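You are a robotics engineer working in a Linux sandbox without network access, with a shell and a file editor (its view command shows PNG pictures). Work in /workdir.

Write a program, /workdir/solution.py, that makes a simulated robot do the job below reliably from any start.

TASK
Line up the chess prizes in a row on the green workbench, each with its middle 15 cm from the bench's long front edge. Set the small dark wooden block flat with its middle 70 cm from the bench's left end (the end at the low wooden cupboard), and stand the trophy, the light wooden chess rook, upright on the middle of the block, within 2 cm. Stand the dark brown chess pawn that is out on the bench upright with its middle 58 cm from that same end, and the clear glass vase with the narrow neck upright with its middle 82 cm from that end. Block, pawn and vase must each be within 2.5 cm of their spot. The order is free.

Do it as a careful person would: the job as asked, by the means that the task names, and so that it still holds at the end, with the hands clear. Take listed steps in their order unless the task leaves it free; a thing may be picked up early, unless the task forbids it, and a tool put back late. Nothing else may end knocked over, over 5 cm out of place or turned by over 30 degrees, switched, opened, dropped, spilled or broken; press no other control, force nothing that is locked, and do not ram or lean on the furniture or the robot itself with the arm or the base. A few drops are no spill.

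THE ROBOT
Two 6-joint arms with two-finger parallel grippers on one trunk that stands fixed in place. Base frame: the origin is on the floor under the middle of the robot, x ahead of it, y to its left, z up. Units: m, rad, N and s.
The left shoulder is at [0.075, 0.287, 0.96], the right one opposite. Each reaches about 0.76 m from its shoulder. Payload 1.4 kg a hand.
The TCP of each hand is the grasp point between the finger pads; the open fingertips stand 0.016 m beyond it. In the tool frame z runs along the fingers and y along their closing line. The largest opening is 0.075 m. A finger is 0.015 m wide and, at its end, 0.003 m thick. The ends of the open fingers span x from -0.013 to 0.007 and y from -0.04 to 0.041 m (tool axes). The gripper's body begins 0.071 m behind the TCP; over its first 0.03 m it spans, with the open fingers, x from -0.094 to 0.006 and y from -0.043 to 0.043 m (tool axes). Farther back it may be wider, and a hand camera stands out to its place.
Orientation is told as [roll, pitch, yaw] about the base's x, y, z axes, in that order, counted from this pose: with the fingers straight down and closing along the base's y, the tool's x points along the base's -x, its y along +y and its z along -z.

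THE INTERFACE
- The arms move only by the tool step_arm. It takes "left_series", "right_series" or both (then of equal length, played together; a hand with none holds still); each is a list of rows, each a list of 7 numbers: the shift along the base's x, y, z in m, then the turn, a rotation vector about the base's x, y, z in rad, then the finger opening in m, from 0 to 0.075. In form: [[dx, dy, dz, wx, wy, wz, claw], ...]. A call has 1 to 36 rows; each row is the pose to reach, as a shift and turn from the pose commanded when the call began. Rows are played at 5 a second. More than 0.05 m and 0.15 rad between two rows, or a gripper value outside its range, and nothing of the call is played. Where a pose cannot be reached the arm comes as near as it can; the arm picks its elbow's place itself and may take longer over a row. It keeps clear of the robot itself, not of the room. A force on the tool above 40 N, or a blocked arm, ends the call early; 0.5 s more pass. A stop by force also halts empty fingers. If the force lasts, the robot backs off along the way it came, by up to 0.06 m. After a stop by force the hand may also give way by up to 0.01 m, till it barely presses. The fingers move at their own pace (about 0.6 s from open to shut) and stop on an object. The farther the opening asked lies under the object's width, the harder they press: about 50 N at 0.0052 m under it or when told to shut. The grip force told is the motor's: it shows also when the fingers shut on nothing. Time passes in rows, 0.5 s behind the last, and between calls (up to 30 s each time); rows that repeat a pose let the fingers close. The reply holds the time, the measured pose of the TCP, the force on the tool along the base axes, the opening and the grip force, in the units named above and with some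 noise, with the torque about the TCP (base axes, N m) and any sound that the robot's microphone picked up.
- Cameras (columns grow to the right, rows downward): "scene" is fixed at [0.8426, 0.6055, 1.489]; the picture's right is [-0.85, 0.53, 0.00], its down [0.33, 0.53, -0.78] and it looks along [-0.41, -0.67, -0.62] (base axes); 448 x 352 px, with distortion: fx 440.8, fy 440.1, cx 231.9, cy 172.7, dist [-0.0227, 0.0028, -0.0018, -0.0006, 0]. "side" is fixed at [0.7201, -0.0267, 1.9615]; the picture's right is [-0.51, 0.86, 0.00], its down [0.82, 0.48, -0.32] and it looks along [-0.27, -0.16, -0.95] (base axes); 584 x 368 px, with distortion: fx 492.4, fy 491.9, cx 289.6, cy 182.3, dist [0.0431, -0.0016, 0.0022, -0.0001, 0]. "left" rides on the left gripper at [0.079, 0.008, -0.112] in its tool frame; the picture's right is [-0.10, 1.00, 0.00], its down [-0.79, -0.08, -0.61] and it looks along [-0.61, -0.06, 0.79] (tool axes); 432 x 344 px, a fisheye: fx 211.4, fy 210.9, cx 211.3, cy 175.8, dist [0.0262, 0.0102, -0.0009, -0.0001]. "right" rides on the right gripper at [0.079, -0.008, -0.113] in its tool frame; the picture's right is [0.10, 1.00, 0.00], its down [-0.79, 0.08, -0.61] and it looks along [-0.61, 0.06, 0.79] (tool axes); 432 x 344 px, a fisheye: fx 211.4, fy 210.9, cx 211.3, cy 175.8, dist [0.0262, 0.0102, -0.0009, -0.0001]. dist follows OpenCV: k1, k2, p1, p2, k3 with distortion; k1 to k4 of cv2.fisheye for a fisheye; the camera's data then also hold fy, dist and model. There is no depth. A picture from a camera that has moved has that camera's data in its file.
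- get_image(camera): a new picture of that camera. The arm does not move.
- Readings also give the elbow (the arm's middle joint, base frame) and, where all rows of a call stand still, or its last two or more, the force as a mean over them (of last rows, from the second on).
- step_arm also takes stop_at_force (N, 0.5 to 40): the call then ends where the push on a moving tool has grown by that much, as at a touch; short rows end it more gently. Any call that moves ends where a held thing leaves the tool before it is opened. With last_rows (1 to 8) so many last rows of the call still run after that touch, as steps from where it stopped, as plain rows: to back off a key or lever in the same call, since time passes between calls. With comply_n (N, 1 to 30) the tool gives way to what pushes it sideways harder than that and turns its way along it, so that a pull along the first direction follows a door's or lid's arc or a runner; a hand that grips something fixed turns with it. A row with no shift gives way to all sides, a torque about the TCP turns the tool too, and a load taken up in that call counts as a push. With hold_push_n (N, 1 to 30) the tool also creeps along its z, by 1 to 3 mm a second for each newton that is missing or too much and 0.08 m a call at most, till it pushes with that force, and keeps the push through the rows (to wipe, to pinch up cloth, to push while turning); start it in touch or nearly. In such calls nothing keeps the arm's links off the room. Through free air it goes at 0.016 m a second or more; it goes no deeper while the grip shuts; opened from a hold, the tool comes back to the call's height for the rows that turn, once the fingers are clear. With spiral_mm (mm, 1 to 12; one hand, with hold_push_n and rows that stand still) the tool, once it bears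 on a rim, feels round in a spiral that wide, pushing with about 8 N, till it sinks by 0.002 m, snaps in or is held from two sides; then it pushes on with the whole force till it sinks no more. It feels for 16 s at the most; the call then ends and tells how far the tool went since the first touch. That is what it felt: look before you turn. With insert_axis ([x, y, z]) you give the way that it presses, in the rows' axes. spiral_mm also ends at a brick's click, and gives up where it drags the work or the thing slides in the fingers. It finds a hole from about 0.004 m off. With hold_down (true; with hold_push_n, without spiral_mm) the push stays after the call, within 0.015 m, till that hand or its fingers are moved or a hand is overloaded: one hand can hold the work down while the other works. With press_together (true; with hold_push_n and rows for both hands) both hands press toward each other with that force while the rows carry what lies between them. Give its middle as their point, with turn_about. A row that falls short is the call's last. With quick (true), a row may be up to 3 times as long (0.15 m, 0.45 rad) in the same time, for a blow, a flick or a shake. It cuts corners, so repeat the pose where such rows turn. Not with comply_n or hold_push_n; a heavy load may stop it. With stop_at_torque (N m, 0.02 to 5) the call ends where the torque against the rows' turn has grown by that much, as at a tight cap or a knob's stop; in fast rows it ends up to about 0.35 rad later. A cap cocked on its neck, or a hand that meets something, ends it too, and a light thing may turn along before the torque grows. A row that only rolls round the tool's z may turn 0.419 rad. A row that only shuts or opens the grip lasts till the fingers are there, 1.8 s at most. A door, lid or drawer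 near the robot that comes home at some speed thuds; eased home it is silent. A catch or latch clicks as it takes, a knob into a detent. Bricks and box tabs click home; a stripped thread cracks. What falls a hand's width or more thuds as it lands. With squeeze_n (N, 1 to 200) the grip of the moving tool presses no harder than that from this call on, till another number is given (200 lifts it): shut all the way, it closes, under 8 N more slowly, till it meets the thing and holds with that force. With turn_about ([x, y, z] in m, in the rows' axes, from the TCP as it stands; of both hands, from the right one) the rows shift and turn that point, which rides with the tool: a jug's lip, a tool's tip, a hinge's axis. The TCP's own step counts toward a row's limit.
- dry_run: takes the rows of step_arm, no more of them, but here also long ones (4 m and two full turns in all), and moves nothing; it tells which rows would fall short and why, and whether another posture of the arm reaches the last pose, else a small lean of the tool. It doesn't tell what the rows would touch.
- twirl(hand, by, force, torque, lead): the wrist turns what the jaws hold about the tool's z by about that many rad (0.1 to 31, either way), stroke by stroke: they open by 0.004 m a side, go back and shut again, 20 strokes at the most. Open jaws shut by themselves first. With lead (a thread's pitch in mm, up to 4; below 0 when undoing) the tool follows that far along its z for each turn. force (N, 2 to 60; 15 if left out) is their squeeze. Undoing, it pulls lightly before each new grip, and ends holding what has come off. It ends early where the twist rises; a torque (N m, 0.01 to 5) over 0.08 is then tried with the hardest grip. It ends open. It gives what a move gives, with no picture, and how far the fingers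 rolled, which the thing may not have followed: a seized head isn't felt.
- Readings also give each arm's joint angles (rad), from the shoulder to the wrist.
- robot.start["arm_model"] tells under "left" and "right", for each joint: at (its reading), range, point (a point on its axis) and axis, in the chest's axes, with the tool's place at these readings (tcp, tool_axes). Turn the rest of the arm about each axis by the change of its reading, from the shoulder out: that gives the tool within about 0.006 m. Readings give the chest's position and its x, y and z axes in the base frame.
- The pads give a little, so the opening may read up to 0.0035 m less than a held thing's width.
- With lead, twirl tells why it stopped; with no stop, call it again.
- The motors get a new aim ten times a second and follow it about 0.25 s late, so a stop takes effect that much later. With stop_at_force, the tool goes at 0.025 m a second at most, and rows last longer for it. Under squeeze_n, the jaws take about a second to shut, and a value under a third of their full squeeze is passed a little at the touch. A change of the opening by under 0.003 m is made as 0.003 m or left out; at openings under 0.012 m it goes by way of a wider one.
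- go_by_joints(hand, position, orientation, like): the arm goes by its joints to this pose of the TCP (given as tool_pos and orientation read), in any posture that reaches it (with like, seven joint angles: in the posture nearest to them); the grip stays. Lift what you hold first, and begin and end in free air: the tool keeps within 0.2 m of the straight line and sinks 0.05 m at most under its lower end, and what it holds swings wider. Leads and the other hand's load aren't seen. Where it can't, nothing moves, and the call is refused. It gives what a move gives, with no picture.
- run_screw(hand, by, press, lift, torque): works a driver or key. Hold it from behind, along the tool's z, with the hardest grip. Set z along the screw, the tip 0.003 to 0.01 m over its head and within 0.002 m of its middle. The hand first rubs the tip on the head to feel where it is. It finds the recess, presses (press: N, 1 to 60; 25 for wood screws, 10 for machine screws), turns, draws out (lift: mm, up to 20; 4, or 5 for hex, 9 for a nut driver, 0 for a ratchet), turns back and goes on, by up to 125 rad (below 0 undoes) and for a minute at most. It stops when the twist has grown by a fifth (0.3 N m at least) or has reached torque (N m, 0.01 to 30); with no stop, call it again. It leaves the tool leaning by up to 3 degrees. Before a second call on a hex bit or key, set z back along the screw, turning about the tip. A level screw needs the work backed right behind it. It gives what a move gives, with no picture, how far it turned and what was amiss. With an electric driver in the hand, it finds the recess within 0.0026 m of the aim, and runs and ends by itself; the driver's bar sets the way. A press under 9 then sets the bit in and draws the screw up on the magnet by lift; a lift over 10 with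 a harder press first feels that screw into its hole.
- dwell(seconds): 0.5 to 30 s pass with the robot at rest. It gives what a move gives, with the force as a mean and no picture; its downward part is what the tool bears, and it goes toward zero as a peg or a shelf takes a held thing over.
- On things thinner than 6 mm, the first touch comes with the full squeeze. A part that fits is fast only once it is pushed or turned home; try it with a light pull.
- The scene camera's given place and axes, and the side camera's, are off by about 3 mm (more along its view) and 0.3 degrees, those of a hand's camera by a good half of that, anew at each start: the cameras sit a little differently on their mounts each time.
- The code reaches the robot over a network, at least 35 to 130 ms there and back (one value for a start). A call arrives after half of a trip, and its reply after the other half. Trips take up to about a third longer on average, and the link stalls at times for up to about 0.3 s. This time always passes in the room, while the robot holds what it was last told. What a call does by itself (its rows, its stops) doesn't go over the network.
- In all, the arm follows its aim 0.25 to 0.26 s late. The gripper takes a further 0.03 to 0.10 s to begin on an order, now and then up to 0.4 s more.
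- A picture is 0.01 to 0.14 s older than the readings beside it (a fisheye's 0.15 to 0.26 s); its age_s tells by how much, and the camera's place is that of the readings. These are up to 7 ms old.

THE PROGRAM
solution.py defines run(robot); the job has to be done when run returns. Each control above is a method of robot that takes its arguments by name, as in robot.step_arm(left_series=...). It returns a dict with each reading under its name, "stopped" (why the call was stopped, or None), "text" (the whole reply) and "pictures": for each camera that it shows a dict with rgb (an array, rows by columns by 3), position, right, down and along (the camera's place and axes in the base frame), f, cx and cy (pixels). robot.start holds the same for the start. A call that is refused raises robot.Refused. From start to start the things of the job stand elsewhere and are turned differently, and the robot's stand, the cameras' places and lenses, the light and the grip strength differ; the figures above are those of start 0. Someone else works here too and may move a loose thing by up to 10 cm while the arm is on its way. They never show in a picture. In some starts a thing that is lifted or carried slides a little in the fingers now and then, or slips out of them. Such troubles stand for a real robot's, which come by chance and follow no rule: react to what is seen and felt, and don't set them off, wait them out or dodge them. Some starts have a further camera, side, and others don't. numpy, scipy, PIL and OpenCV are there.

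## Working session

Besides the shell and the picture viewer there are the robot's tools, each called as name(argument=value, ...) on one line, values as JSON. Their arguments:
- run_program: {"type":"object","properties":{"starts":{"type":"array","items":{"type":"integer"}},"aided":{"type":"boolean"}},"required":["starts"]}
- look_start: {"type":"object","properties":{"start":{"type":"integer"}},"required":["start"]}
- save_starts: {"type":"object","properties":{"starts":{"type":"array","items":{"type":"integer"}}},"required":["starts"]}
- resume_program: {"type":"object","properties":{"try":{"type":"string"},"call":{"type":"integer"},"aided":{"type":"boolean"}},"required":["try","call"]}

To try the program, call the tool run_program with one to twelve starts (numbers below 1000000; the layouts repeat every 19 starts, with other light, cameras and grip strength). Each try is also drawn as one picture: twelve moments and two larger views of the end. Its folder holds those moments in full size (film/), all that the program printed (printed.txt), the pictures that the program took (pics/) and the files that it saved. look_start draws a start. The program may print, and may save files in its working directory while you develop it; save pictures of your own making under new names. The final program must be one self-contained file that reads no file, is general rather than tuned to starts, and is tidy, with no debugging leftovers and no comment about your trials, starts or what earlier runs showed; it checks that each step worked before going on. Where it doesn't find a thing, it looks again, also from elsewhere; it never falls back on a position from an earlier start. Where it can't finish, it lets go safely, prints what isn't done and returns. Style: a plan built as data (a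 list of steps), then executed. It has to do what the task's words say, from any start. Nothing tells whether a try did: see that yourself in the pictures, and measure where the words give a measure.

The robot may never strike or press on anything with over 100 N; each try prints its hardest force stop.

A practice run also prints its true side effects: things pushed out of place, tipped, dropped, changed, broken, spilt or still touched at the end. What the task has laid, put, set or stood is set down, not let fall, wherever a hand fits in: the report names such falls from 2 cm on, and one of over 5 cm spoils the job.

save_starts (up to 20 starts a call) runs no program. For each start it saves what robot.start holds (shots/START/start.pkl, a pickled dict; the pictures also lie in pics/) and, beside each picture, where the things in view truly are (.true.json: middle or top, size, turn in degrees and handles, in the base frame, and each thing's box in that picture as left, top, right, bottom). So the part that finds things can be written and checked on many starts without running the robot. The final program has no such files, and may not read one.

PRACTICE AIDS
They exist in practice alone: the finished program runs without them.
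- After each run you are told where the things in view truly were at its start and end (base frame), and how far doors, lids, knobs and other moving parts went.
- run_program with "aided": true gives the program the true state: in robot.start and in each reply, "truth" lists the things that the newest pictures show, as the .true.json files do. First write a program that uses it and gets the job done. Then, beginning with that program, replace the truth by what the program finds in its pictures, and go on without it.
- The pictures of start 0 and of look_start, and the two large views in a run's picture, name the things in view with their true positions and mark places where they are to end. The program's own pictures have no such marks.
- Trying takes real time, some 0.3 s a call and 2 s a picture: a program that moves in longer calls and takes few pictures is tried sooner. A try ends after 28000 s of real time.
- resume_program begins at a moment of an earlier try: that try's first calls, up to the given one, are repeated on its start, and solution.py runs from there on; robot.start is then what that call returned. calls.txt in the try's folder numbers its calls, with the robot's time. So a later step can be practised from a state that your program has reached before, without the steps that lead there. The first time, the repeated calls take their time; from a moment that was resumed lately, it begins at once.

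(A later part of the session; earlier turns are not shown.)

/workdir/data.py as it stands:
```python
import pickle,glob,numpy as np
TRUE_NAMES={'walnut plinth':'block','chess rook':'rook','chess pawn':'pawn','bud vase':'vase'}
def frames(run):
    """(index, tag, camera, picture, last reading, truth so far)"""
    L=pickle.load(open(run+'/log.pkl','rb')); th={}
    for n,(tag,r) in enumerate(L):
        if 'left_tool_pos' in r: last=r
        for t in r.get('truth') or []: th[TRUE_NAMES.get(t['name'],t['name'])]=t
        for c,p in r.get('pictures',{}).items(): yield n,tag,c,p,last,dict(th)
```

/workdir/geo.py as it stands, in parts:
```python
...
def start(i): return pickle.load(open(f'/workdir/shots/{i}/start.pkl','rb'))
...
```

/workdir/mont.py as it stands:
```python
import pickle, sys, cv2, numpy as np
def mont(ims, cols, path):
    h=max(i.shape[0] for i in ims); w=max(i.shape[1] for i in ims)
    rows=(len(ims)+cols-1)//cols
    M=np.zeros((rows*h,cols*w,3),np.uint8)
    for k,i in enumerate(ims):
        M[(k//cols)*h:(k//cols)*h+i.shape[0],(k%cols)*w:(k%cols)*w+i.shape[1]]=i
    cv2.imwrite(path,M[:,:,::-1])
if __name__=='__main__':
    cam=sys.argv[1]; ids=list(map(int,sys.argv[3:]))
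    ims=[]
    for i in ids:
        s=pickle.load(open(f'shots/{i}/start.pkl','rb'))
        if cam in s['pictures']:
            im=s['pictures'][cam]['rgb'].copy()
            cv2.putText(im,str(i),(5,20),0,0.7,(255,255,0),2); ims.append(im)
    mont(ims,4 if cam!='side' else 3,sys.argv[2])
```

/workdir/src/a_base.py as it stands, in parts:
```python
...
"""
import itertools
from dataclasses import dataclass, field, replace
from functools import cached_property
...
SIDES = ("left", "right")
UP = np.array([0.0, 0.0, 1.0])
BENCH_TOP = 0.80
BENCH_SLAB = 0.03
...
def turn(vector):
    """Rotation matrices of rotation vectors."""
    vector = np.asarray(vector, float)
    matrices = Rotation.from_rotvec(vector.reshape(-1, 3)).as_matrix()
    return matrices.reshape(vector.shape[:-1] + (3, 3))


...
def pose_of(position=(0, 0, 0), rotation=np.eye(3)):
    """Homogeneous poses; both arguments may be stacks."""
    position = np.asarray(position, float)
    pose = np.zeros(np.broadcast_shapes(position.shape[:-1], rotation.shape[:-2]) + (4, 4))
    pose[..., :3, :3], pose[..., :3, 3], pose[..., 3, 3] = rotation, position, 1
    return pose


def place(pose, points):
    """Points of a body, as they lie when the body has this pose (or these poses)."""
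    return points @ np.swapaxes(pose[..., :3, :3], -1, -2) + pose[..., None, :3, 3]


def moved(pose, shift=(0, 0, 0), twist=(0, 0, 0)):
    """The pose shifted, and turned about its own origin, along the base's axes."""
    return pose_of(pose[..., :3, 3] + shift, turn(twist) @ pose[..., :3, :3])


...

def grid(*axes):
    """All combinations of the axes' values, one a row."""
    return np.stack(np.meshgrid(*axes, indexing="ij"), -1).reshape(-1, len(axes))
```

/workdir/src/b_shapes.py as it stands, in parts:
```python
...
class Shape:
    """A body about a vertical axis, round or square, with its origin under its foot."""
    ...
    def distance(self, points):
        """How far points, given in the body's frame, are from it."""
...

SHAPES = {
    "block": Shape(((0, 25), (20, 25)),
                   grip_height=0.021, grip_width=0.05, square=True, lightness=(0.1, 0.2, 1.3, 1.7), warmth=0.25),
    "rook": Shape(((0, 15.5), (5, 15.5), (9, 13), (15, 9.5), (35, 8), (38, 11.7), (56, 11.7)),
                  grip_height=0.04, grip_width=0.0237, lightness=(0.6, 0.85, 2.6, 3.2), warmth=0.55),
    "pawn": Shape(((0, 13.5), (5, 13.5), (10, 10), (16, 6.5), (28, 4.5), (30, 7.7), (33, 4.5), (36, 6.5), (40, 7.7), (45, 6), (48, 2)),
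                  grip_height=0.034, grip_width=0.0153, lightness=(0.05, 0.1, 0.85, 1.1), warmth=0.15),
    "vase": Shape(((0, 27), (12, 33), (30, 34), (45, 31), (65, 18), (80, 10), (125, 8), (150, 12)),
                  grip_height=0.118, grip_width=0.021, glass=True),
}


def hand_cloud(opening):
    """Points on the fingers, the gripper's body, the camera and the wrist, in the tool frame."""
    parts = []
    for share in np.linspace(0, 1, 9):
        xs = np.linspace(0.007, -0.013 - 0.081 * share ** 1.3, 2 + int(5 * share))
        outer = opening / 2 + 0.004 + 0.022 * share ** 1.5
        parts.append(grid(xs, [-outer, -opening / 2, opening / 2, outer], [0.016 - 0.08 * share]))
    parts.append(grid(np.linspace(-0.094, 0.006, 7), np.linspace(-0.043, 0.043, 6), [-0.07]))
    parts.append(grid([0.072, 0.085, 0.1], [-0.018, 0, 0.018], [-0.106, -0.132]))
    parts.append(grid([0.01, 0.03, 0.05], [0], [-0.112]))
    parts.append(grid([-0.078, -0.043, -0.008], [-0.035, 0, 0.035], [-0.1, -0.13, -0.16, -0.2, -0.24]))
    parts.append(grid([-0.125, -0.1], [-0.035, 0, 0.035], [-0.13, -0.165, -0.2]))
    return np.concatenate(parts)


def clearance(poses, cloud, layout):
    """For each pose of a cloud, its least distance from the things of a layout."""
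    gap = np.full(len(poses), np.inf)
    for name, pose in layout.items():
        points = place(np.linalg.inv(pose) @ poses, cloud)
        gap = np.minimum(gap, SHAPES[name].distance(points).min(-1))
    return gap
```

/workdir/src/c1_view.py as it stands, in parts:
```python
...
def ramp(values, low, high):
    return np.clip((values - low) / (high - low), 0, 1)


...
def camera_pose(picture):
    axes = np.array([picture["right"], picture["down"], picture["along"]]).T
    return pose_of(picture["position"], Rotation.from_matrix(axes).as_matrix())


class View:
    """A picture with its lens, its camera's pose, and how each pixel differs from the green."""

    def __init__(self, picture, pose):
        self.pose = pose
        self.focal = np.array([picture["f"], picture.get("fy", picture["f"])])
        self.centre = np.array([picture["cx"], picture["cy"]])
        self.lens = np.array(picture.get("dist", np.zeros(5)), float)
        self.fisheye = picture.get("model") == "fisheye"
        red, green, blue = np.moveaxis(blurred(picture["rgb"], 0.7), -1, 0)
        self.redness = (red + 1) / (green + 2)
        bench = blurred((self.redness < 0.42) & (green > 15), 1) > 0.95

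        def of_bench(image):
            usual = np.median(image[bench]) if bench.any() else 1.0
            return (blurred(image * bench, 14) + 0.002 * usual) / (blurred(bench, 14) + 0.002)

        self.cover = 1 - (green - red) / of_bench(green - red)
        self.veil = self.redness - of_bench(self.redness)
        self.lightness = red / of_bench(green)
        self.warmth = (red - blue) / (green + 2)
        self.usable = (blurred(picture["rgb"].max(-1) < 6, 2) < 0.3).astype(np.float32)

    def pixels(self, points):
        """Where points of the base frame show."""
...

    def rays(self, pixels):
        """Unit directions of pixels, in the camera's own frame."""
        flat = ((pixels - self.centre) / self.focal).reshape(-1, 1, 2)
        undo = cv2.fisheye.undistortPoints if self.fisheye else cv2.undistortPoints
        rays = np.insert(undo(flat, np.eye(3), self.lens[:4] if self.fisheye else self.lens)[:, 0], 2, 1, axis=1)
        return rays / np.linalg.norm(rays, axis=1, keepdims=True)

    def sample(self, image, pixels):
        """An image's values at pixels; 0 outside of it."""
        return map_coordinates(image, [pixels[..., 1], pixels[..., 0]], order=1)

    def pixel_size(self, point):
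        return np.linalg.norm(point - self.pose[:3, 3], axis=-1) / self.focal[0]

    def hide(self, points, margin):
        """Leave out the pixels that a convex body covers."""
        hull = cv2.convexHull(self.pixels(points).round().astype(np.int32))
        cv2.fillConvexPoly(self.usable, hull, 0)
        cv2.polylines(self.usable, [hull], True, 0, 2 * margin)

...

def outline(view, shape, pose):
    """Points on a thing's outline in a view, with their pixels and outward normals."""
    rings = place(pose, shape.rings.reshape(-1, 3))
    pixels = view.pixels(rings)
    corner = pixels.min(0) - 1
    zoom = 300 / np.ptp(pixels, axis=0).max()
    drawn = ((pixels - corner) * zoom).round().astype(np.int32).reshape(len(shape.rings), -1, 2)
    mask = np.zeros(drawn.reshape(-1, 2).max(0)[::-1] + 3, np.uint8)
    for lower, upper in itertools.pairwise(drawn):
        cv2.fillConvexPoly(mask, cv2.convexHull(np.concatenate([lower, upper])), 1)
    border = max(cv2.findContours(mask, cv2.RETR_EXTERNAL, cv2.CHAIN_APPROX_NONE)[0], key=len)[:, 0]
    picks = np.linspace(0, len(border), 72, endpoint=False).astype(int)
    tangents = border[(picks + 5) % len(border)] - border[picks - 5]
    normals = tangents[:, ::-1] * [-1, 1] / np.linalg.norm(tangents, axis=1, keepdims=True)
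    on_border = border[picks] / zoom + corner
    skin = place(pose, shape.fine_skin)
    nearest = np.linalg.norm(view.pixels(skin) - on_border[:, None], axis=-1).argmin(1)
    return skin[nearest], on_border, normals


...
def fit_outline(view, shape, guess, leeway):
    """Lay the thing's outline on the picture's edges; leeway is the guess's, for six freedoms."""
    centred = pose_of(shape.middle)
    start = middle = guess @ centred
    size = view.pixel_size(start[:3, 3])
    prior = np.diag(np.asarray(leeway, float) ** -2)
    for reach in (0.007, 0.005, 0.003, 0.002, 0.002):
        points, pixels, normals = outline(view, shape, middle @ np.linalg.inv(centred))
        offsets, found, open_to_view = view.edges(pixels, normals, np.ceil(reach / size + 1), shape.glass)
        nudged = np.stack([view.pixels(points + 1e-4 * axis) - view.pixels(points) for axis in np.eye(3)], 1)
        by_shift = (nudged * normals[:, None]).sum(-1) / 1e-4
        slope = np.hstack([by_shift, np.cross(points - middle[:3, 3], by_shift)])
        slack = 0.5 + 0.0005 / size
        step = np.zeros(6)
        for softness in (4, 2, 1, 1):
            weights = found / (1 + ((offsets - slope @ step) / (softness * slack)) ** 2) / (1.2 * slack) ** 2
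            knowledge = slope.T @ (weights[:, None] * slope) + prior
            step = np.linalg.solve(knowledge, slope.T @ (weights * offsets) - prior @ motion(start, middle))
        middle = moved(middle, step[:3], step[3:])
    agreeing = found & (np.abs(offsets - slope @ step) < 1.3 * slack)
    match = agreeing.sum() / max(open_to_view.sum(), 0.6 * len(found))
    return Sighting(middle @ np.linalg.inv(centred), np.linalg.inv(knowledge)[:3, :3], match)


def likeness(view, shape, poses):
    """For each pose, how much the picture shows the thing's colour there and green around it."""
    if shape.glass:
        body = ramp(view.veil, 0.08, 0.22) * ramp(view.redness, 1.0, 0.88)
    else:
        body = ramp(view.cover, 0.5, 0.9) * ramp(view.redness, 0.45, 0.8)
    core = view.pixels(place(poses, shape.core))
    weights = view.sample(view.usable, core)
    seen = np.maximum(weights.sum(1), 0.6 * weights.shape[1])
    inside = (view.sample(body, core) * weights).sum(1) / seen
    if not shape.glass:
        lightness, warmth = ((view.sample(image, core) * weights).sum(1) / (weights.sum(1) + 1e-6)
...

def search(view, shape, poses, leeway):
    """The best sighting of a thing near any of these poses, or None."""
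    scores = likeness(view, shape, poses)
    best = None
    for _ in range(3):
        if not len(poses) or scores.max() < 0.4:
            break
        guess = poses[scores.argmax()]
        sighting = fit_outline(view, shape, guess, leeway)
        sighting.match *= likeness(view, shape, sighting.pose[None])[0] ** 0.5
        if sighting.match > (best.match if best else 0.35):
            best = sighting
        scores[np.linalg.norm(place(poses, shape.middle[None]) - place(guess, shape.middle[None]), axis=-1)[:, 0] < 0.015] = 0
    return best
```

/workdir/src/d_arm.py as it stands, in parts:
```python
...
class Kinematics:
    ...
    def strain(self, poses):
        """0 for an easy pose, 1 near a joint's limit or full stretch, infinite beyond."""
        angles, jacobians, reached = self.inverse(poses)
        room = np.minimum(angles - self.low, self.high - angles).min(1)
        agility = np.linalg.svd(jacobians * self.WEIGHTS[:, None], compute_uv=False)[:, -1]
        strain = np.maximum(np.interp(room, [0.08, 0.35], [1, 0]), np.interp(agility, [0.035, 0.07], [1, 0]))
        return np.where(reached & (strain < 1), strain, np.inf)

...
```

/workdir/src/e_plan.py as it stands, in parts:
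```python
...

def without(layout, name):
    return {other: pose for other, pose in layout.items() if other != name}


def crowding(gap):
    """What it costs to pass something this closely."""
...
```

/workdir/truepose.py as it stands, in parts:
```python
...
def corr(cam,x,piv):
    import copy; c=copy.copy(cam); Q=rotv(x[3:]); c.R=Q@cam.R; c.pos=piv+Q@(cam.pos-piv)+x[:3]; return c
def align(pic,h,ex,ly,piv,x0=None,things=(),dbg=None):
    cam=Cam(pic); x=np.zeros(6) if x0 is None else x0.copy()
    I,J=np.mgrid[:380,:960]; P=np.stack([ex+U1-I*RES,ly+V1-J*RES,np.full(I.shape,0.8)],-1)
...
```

View /workdir/v/p.png

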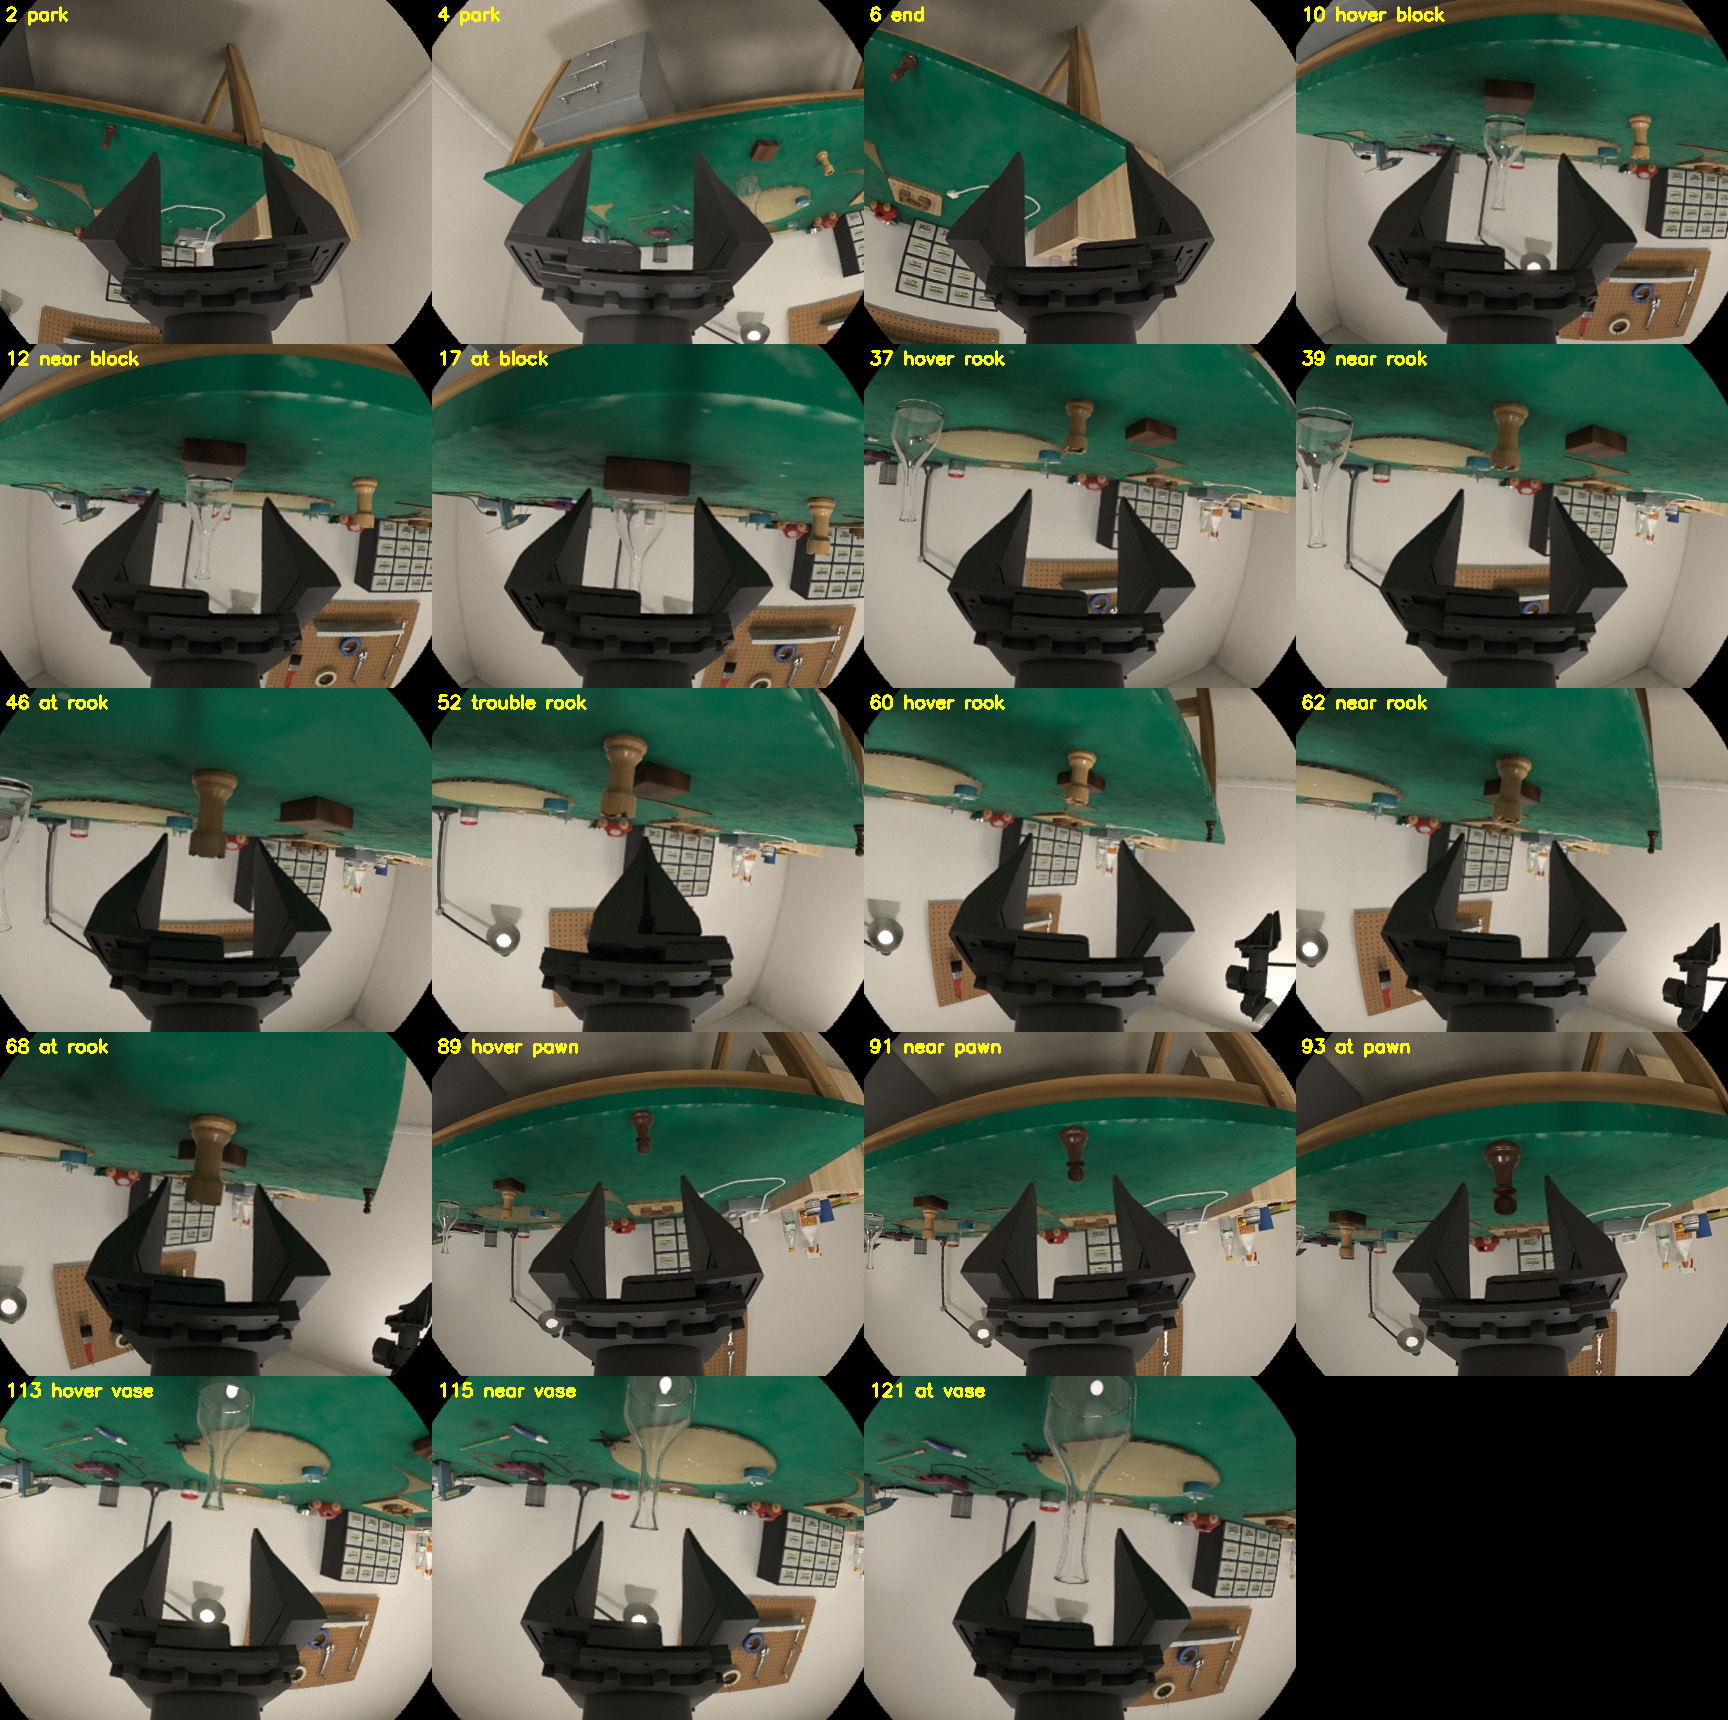

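```bash
cd /workdir; cat > vz.py <<'E'
exec(open('src/a_base.py').read()+open('src/b_shapes.py').read()+open('src/c1_view.py').read())
from data import *
from mont import mont
ims=[]
for run in ['runs/004_start0']+[f'runs/005_start{i}' for i in (1,2,4,5,7)]:
    for n,tag,c,p,last,th in frames(run):
        if tag in('near vase',) or (tag=='park' and c=='right'):
            v=View(p,camera_pose(p)); t=th['vase']; px=v.pixels(np.array(t['centre'])[None])[0]
            h=int(0.11/v.pixel_size(np.array(t['centre'])))
            M=np.array([[190/h,0,190-px[0]*190/h],[0,190/h,190-px[1]*190/h]])
            ims.append(cv2.warpAffine(p['rgb'],M,(380,380),flags=cv2.INTER_CUBIC))
mont(ims,4,'v/p.png')
import geo
m=geo.start(0)['arm_model']['left']; print(m['range'])
E
OMP_NUM_THREADS=1 python vz.py
```

```text
[[-2.58309, 3.01942], [-1.53589, 2.05949], [0.0, 0.0], [0.03491, 3.05433], [-1.53589, 1.53589], [0.03491, 3.10669], [-2.05949, 2.05949]]
```

View /workdir/v/p.png

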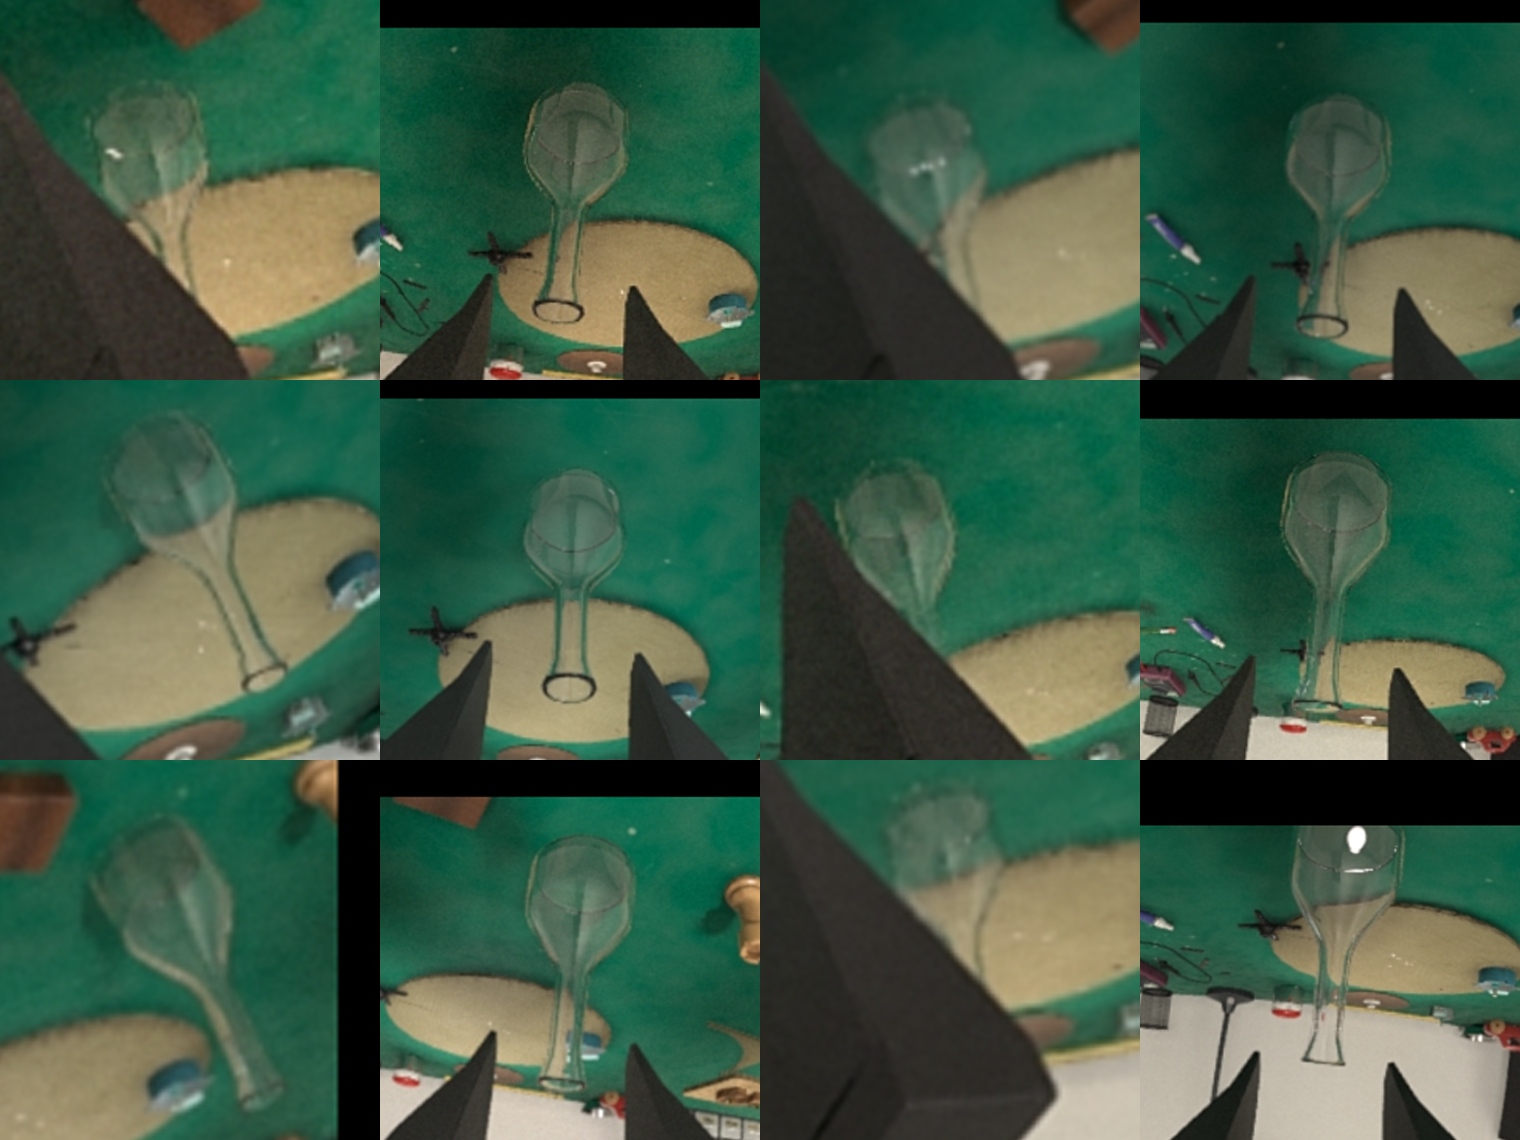

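```bash
cd /workdir; python - <<'E'
import re
p='src/a_base.py'; s=open(p).read()
s=s.replace("import itertools\n","import copy\nimport itertools\n").replace("dataclass, field, replace","dataclass, replace")
open(p,'w').write(s)
p='src/b_shapes.py'; s=open(p).read()
a=s.index("SHAPES = {"); b=s.index("def clearance")
s=s[:a]+'''SHAPES = {
    "block": Shape(((0, 25), (20, 25)),
                   grip_height=0.021, grip_width=0.05, square=True, lightness=(0.1, 0.2, 1.3, 1.7), warmth=0.25),
    "rook": Shape(((0, 15.5), (4, 15.8), (10, 13), (15, 9.9), (22, 8.7), (35, 8.5), (42, 12.2), (56, 12)),
                  grip_height=0.04, grip_width=0.0237, lightness=(0.6, 0.85, 2.6, 3.2), warmth=0.55),
    "pawn": Shape(((0, 13.3), (4, 13.2), (10, 10.3), (15, 7.2), (28, 4.8), (30.5, 8), (33, 4.8), (36, 7), (40, 7.6),
                   (45, 6.1), (48, 1.5)),
                  grip_height=0.034, grip_width=0.0153, lightness=(0.05, 0.1, 0.85, 1.1), warmth=0.15),
    "vase": Shape(((0, 28), (10, 32.6), (20, 33.7), (44, 31.9), (62, 21.5), (78, 11.5), (88, 8.6), (130, 8.4), (150, 12)),
                  grip_height=0.118, grip_width=0.021, glass=True),
}


def hand_parts(opening):
    """Points on the two fingers, the gripper's body, the camera and the wrist, in the tool frame."""
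    finger = np.concatenate([
        grid(np.linspace(0.007, -0.013 - 0.081 * share ** 1.3, 2 + int(5 * share)),
             opening / 2 + np.array([0, 0.004 + 0.022 * share ** 1.5]), [0.016 - 0.08 * share])
        for share in np.linspace(0, 1, 9)])
    body = grid(np.linspace(-0.094, 0.006, 7), np.linspace(-0.043, 0.043, 6), [-0.07])
    camera = np.concatenate([grid([0.072, 0.085, 0.1], [-0.018, 0, 0.018], [-0.106, -0.132]),
                             grid([0.01, 0.03, 0.05], [0], [-0.112])])
    wrist = np.concatenate([grid([-0.078, -0.043, -0.008], [-0.035, 0, 0.035], [-0.1, -0.13, -0.16, -0.2, -0.24]),
                            grid([-0.125, -0.1], [-0.035, 0, 0.035], [-0.13, -0.165, -0.2])])
    return finger, finger * [1, -1, 1], body, camera, wrist


def hand_cloud(opening):
    return np.concatenate(hand_parts(opening))


'''+s[b:]
open(p,'w').write(s)

p='src/c1_view.py'; s=open(p).read()
a=s.index("    def hide("); b=s.index("def outline(")
s=s[:a]+'''    def behind(self, bodies, margin=3):
        """This view without the pixels that some convex bodies cover."""
        view = copy.copy(self)
        view.usable = self.usable.copy()
        for points in bodies:
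            hull = cv2.convexHull(self.pixels(points).round().astype(np.int32))
            cv2.fillConvexPoly(view.usable, hull, 0)
            cv2.polylines(view.usable, [hull], True, 0, 2 * margin)
        return view

    def edges(self, pixels, normals, reach, glass=False):
        """How far out along its normal each pixel has a body's edge, and how much that edge counts.

        An edge against the green counts 1, one against anything else a half, none 0.
        """
        offsets = np.arange(-reach - 2.5, reach + 2.6, 0.5)
        probes = pixels[:, None] + offsets[:, None] * normals[:, None]

        def inner_and_outer(image, near, far):
            values = self.sample(image, probes)
            return np.roll(values, near, 1), np.roll(values, -far, 1)

        inner, outer = inner_and_outer(self.redness, 3, 5)
        on_green = outer < 0.6
        fitting = np.where(on_green, inner - outer > (0.1 if glass else 0.25), glass | (inner > 0.9))
        fitting &= np.minimum(*inner_and_outer(self.usable, 3, 5)) > 0.99
        darker = -np.subtract(*inner_and_outer(self.brightness, 2, 2))
        drop = np.subtract(*inner_and_outer(self.veil if glass else self.cover, 2, 2))
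        drop = np.where(on_green, drop, 0.5 * (darker if glass else np.abs(darker)))
        before, after = np.roll(drop, 1, 1), np.roll(drop, -1, 1)
        fitting &= (drop >= before) & (drop > after) & (np.abs(offsets) <= reach)
        merit = fitting * np.minimum(drop, 0.25 if glass else 0.6) * np.exp(-0.5 * (offsets / reach) ** 2)
        best = np.arange(len(pixels)), merit.argmax(1)
        between = 0.25 * (after - before)[best] / np.maximum((2 * drop - before - after)[best], 1e-6)
        worth = (merit[best] > (0.05 if glass else 0.12)) * np.where(on_green[best], 1, 0.5)
        return offsets[best[1]] + np.clip(between, -0.25, 0.25), worth


def find_border(view, origin, along, inward, spans, leeway):
    """Two points far apart on a straight border of the green, near a line; or None."""
    offsets = np.arange(-leeway, leeway, 0.002)
    line = origin + spans[:, None] * along

    def across(points):
        pixels = view.pixels(points)
        normals = view.pixels(points + 0.001 * inward) - pixels
        return pixels, normals / (np.linalg.norm(normals, axis=-1, keepdims=True) + 1e-9)

    pixels, normals = across(line[:, None] + offsets[:, None] * inward)
    green = ramp(view.redness, 0.7, 0.5)
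    evidence = np.prod([view.sample(view.usable * (green if step > 0 else 1 - green), pixels + step * normals)
                        for step in (-9, -2, 2, 5)], 0)
    centred = spans - spans.mean()
    slants = np.arange(-0.2, 0.2, 0.002 / centred[-1])
    rows, columns = np.indices(evidence.shape)
    votes = np.array([map_coordinates(evidence, [rows, columns + slant * centred[:, None] / 0.002], order=1).sum(0)
                      for slant in slants])
    slant, offset = np.unravel_index(votes.argmax(), votes.shape)
    line = line + (offsets[offset] + slants[slant] * centred)[:, None] * inward

    pixels, normals = across(line)
    metres = 0.001 / np.maximum(np.linalg.norm(view.pixels(line + 0.001 * inward) - pixels, axis=1), 1e-9)
    shifts, worth = view.edges(pixels, normals, 4)
    good = (worth == 1) & (metres < 0.006)
    for slack in (3, 1.5, 1, 1):
        if good.sum() < 10:
            return None
        fitted = np.polyval(np.polyfit(centred[good], (shifts * metres)[good], 1, w=1 / metres[good]), centred)
        good &= np.abs(shifts - fitted / metres) < slack
    return (line + fitted[:, None] * inward)[good][[1, -2]] if good.sum() >= 10 else None


'''+s[b:]
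s=s.replace('''        self.warmth = (red''','''        self.brightness = np.log(red + green + blue + 40)
        self.warmth = (red''')
s=s.replace('''    def __init__(self, picture, pose):
        self.pose = pose
''','''    def __init__(self, picture):
        self.pose = self.told_pose = camera_pose(picture)
''')
s=s.replace("offsets, found, open_to_view = view.edges(","offsets, worth = view.edges(")
s=s.replace("weights = found / (1","weights = worth ** 2 / (1")
s=s.replace('''    agreeing = found & (np.abs(offsets - slope @ step) < 1.3 * slack)
    match = agreeing.sum() / max(open_to_view.sum(), 0.6 * len(found))
''','''    agreeing = worth * (np.abs(offsets - slope @ step) < 1.3 * slack)
    match = agreeing.mean() / max(view.sample(view.usable, pixels + 2 * normals).mean(), 0.6)
''')
a=s.index("    def rays("); b=s.index("    def sample(")
s=s[:a]+s[b:]
s=s.replace("body = ramp(view.veil, 0.08, 0.22) * ramp(view.redness, 1.0, 0.88)","body = ramp(view.veil, 0.08, 0.22) * (1 - 0.5 * ramp(view.redness, 0.88, 1.0))")
a=s.index("def search(")
s=s[:a]+'''def search(view, shape, poses, leeway):
    """The best sighting of a thing near any of these poses, or None."""
    scores = likeness(view, shape, poses)
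    middles = place(poses, shape.middle[None])[:, 0]
    sightings = []
    while len(sightings) < 3 and scores.max(initial=0) > 0.25:
        best = scores.argmax()
        sighting = fit_outline(view, shape, poses[best], leeway)
        sighting.match *= likeness(view, shape, sighting.pose[None])[0] ** 0.5
        sightings.append(sighting)
        if sighting.match > 0.75:
            break
        scores[np.linalg.norm(middles - middles[best], axis=1) < 0.012] = 0
    return max(sightings, key=lambda sighting: sighting.match, default=None)


'''
open(p,'w').write(s)
E
cat > src/c2_belief.py <<'E'
# --------------------------------------------------------------------------- the belief

DRIFT = np.array(3 * [0.004] + 3 * [0.014])
DRIFT_LENGTH = 0.3
UNKNOWNS = {
    "front": ([0.4, 0], [0.08, 0.07]),
    "end": ([0.7], [0.1]),
    "scene": (6 * [0], 3 * [0.004] + 3 * [0.006]),
    **{side: (6 * [0], DRIFT) for side in SIDES},
    **{f"{side} skew": (3 * [0], 3 * [0.06]) for side in SIDES},
    **{name: (3 * [0], 3 * [1]) for name in SHAPES},
}


class Belief:
    """A Kalman filter over the bench's edges, the things' middles and the errors of hands and camera.

    A hand is askew from its reading by a steady turn, and off by a drift that changes as it moves.
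    """

    def __init__(self):
        guesses, leeways = zip(*UNKNOWNS.values())
        self.state = np.concatenate(guesses).astype(float)
        self.spread = np.diag(np.concatenate(leeways) ** 2)
        borders = np.cumsum([0, *map(len, guesses)])
        self.parts = {name: slice(*pair) for name, pair in zip(UNKNOWNS, itertools.pairwise(borders))}
        self.rotations = {}
        self.edges_seen = set()

    def part(self, name, state=None):
        return (self.state if state is None else state)[..., self.parts[name]]

    def linearised(self, measure, state):
        """The value and the slope of a function of the state."""
        values = measure(state + 1e-6 * np.eye(len(state) + 1, len(state), -1))
        return values[0], (values[1:] - values[0]).T / 1e-6

    def doubt(self, measure):
        """The largest standard deviation of a function of the state."""
        _, slope = self.linearised(measure, self.state)
        return np.sqrt(np.linalg.eigvalsh(slope @ self.spread @ slope.T)[-1])

    def learn(self, misfit, spread):
        """Take in that a function of the state is zero, unless that is too surprising."""
        state = self.state
        for _ in range(3):
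            value, slope = self.linearised(misfit, state)
            news = -value - slope @ (self.state - state)
            weight = np.linalg.inv(slope @ self.spread @ slope.T + spread)
            gain = self.spread @ slope.T @ weight
            state = self.state + gain @ news
        if news @ weight @ news > 20:
            return False
        kept = np.eye(len(state)) - gain @ slope
        self.state, self.spread = state, kept @ self.spread @ kept.T + gain @ spread @ gain.T
        return True

    def fade(self, name, share, towards, leeway):
        """Keep only a share of what is known about a part; the rest is a fresh guess."""
        part = self.parts[name]
        self.state[part] = share * self.state[part] + (1 - share) * towards
        self.spread[part] *= share
        self.spread[:, part] *= share
        self.spread[part, part] += (1 - share ** 2) * np.diag(np.square(leeway))

    def hand_moved(self, side, step):
        way = np.linalg.norm(step[:3]) + 0.25 * np.linalg.norm(step[3:])
        self.fade(side, np.exp(-way / DRIFT_LENGTH), 0, DRIFT)

    def drifted(self, name, pose, state=None):
        drift = self.part(name, state)
        return moved(pose, drift[..., :3], drift[..., 3:])

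    def true_pose(self, side, read, state=None):
        return self.drifted(side, read @ pose_of(rotation=turn(self.part(f"{side} skew", state))), state)

    def read_pose(self, side, true):
        return self.drifted(side, true, -self.state) @ pose_of(rotation=turn(-self.part(f"{side} skew")))

    def bench(self, state=None):
        """The pose of the top's front left corner: x runs inward, -y along the front edge."""
        front, angle = np.moveaxis(self.part("front", state), -1, 0)
        corner = np.stack([front, self.part("end", state)[..., 0], np.full_like(front, BENCH_TOP)], -1)
        return pose_of(rotation=turn(np.multiply.outer(angle, UP))) @ pose_of(corner)

    def on_bench(self, from_front, from_end):
        return place(self.bench(), np.array([[from_front, -from_end, 0]]))[0]

    def from_front(self, point):
        return (point - self.bench()[:3, 3]) @ self.bench()[:3, 0]

    def put(self, name, pose, leeway):
        """Start afresh with a thing that rests about there."""
        self.rotations[name] = pose[:3, :3]
        self.fade(name, 0, place(pose, SHAPES[name].middle[None])[0], [leeway, leeway, 0.0007])

    def forget(self, name):
        self.rotations.pop(name, None)

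    @property
    def layout(self):
        """The poses of the things that are known to rest on the bench."""
        return {name: pose_of(self.part(name) - rotation @ SHAPES[name].middle, rotation)
                for name, rotation in self.rotations.items()}


class Eyes:
    """Takes pictures and brings the belief up to date with them."""

    STRIP = (0.005, 0.33)
    SURE, FAIR = 0.55, 0.25

    def __init__(self, robot, belief, arms):
        self.robot, self.belief, self.arms = robot, belief, arms
        self.mounts = {side: np.linalg.inv(arms[side].read_pose) @ camera_pose(robot.start["pictures"][side])
                       for side in SIDES}
        self.camera = self.view = None

    def viewpoint(self, state=None):
        """Where the last picture was truly taken from."""
        if self.camera not in SIDES:
            return self.belief.drifted(self.camera, self.view.told_pose, state)
        mount = self.mounts[self.camera]
        return self.belief.true_pose(self.camera, self.view.told_pose @ np.linalg.inv(mount), state) @ mount

    def as_viewed(self, points, state):
        """Where points that the view shows would be, if this state were the true one."""
        return place(self.viewpoint(state) @ np.linalg.inv(self.view.pose), points)

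    def learn(self, misfit, spread):
        accepted = self.belief.learn(misfit, spread)
        self.view.pose = self.viewpoint()
        return accepted

    def take_picture(self, camera):
        self.camera, self.view = camera, View(self.robot.get_image(camera=camera)["pictures"][camera])
        self.view.pose = self.viewpoint()
        if camera in SIDES:
            tool = self.view.pose @ np.linalg.inv(self.mounts[camera])
            self.view = self.view.behind(place(tool, part) for part in hand_parts(self.arms[camera].width)[:3])

    def look(self, camera, at=None):
        """Take in all that a new picture shows, minding one thing most; tells what was seen."""
        self.take_picture(camera)
        self.measure_edge("front")
        if "front" not in self.belief.edges_seen:
            return set()
        known = sorted(self.belief.layout, key=lambda name: self.view.pixel_size(self.belief.part(name)))
        seen = {name for name in known if self.track(name, name == at)}
        seen |= {name for name in SHAPES if name not in known and self.discover(name)}
        self.measure_edge("end")
        return seen

    def measure_edge(self, edge):
        """Measure the bench's front edge or its left end, if the view looks down on it."""
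        bench, eye = self.belief.bench(), self.view.pose[:3, 3]
        axis = ("front", "end").index(edge)
        along, inward = (bench[:3, 1], bench[:3, 0]) if edge == "front" else (bench[:3, 0], -bench[:3, 1])
        height, inside = eye[2] - BENCH_TOP, (eye - bench[:3, 3]) @ inward
        if height < 0.12 or not -0.8 * height < inside < 1.6 * height:
            return
        origin = bench[:3, 3] - (inside < 0) * BENCH_SLAB * UP
        spans = np.arange(0.02, 0.25, 0.01)
        if edge == "front":
            spans = (eye - origin) @ along + np.arange(-2 * height, 2 * height, 0.01)

        def misfit_of(points):
            def misfit(state):
                ends, start = self.as_viewed(points, state), self.viewpoint(state)[..., None, :3, 3]
                hits = start + (ends - start) * (origin[2] - start[..., 2:]) / (ends - start)[..., 2:]
                return place(np.linalg.inv(self.belief.bench(state)), hits)[..., axis]
            return misfit

        doubt = self.belief.doubt(misfit_of(origin + spans.mean() * along[None]))
        points = find_border(self.view, origin, along, inward, spans, 0.015 + 3 * doubt)
        if points is not None:
            slants = np.linalg.norm(points - eye, axis=1) / height
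            if self.learn(misfit_of(points), np.diag((0.001 + 0.6 * slants * self.view.pixel_size(points)) ** 2)):
                self.belief.edges_seen.add(edge)

    def view_of(self, name, point):
        """The view without the other things that are nearer than a point."""
        return self.view.behind(place(pose, SHAPES[other].cloud) for other, pose in without(self.belief.layout, name).items()
                                if self.view.pixel_size(self.belief.part(other)) < self.view.pixel_size(point))

    def track(self, name, minded):
        """Look for a thing where it is believed to be; where that place is bare, everywhere."""
        shape, pose, middle = SHAPES[name], self.belief.layout[name], self.belief.part(name)
        view, sight = self.view_of(name, middle), middle - self.view.pose[:3, 3]
        core = view.pixels(place(pose, shape.core))
        steep = -sight[2] > 0.45 * np.linalg.norm(sight)
        if view.sample(view.usable, core).mean() < 0.6 or shape.radius < 4 * view.pixel_size(middle) or not (minded or steep):
            return False
        doubt = self.belief.doubt(lambda state: self.as_viewed(middle[None], state)[..., 0, :] - self.belief.part(name, state))
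        steps = np.linspace(-1, 1, 21) * min(0.008 + 3 * doubt, 0.06)
        leeway = [0.02, 0.02, 0.02, 0.04, 0.04, 0.15 if shape.square else 0.001]
        sighting = search(view, shape, moved(pose, grid(steps, steps, [0])), leeway)
        if sighting and sighting.match > self.FAIR and self.take_in(name, sighting):
            return True
        if self.discover(name):
            return True
        if view.sample(view.veil, core).mean() < 0.08:
            self.belief.forget(name)
        return False

    def discover(self, name):
        """Search the whole front strip of the bench for a thing."""
        shape, others = SHAPES[name], without(self.belief.layout, name)
        bench = self.belief.bench()
        feet = place(bench, grid(np.arange(*self.STRIP, 0.005), np.arange(-0.65, 0.65, 0.005) - bench[1, 3], [0]))
        if "block" in others:
            feet[SHAPES["block"].distance(place(np.linalg.inv(others["block"]), feet)) < 1e-3, 2] += SHAPES["block"].height
        sights = feet - self.view.pose[:3, 3]
        feet = feet[(shape.radius > 4 * self.view.pixel_size(feet)) & (self.view.sample(self.view.usable, self.view.pixels(feet)) > 0)
                    & (np.linalg.norm(sights, axis=1) < np.maximum(-3 * sights[:, 2], 0.3))]
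        if shape.square:
            feet = feet[likeness(self.view, shape, pose_of(feet)) > 0.1]
        spins = turn(np.radians(np.arange(0, 90, 15) if shape.square else [0])[:, None] * UP)
        poses = pose_of(feet[:, None], spins).reshape(-1, 4, 4)
        leeway = [0.02, 0.02, 0.02, 0.04, 0.04, 0.3 if shape.square else 0.001]
        sighting = search(self.view, shape, poses, leeway)
        if not sighting or sighting.match < self.SURE:
            return False
        foot = poses[np.linalg.norm(poses[:, :3, 3] - sighting.pose[:3, 3], axis=1).argmin(), :3, 3]
        self.belief.put(name, pose_of(foot, upright(sighting.pose[:3, :3])), 0.1)
        if not self.take_in(name, sighting):
            self.belief.forget(name)
        return name in self.belief.layout

    def take_in(self, name, sighting):
        middle = place(sighting.pose, SHAPES[name].middle[None])
        sight = middle[0] - self.view.pose[:3, 3]
        spread = 2 * sighting.spread + 0.015 ** 2 * np.outer(sight, sight) + (0.003 ** 2 * sight @ sight + 0.0007 ** 2) * np.eye(3)
        if not self.learn(lambda state: self.as_viewed(middle, state)[..., 0, :] - self.belief.part(name, state), spread):
            return False
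        self.belief.rotations[name] = upright(sighting.pose[:3, :3])
        return True


E
python - <<'E'
p='/workdir/src/a_base.py'; s=open(p).read()
s=s.replace('''def grid(*axes):''','''def upright(rotation):
    """The rotation with its z axis set straight up by the shortest way."""
    axis = np.cross(rotation[:, 2], UP)
    return turn(axis * np.arccos(np.clip(rotation[2, 2], -1, 1)) / (np.linalg.norm(axis) + 1e-12)) @ rotation


def grid(*axes):''')
open(p,'w').write(s)
p='/workdir/src/e_plan.py'; s=open(p).read()
w='''def without(layout, name):
    return {other: pose for other, pose in layout.items() if other != name}


'''
s=s.replace(w,''); open(p,'w').write(s)
p='/workdir/src/b_shapes.py'; s=open(p).read()
s=s.replace("def clearance(",w+"def clearance("); open(p,'w').write(s)
p='/workdir/src/d_arm.py'; s=open(p).read()
s=s.replace("return np.where(reached & (strain < 1), strain, np.inf)","return np.where(reached, strain, np.inf)"); open(p,'w').write(s)
E
```

```text
(no output)
```

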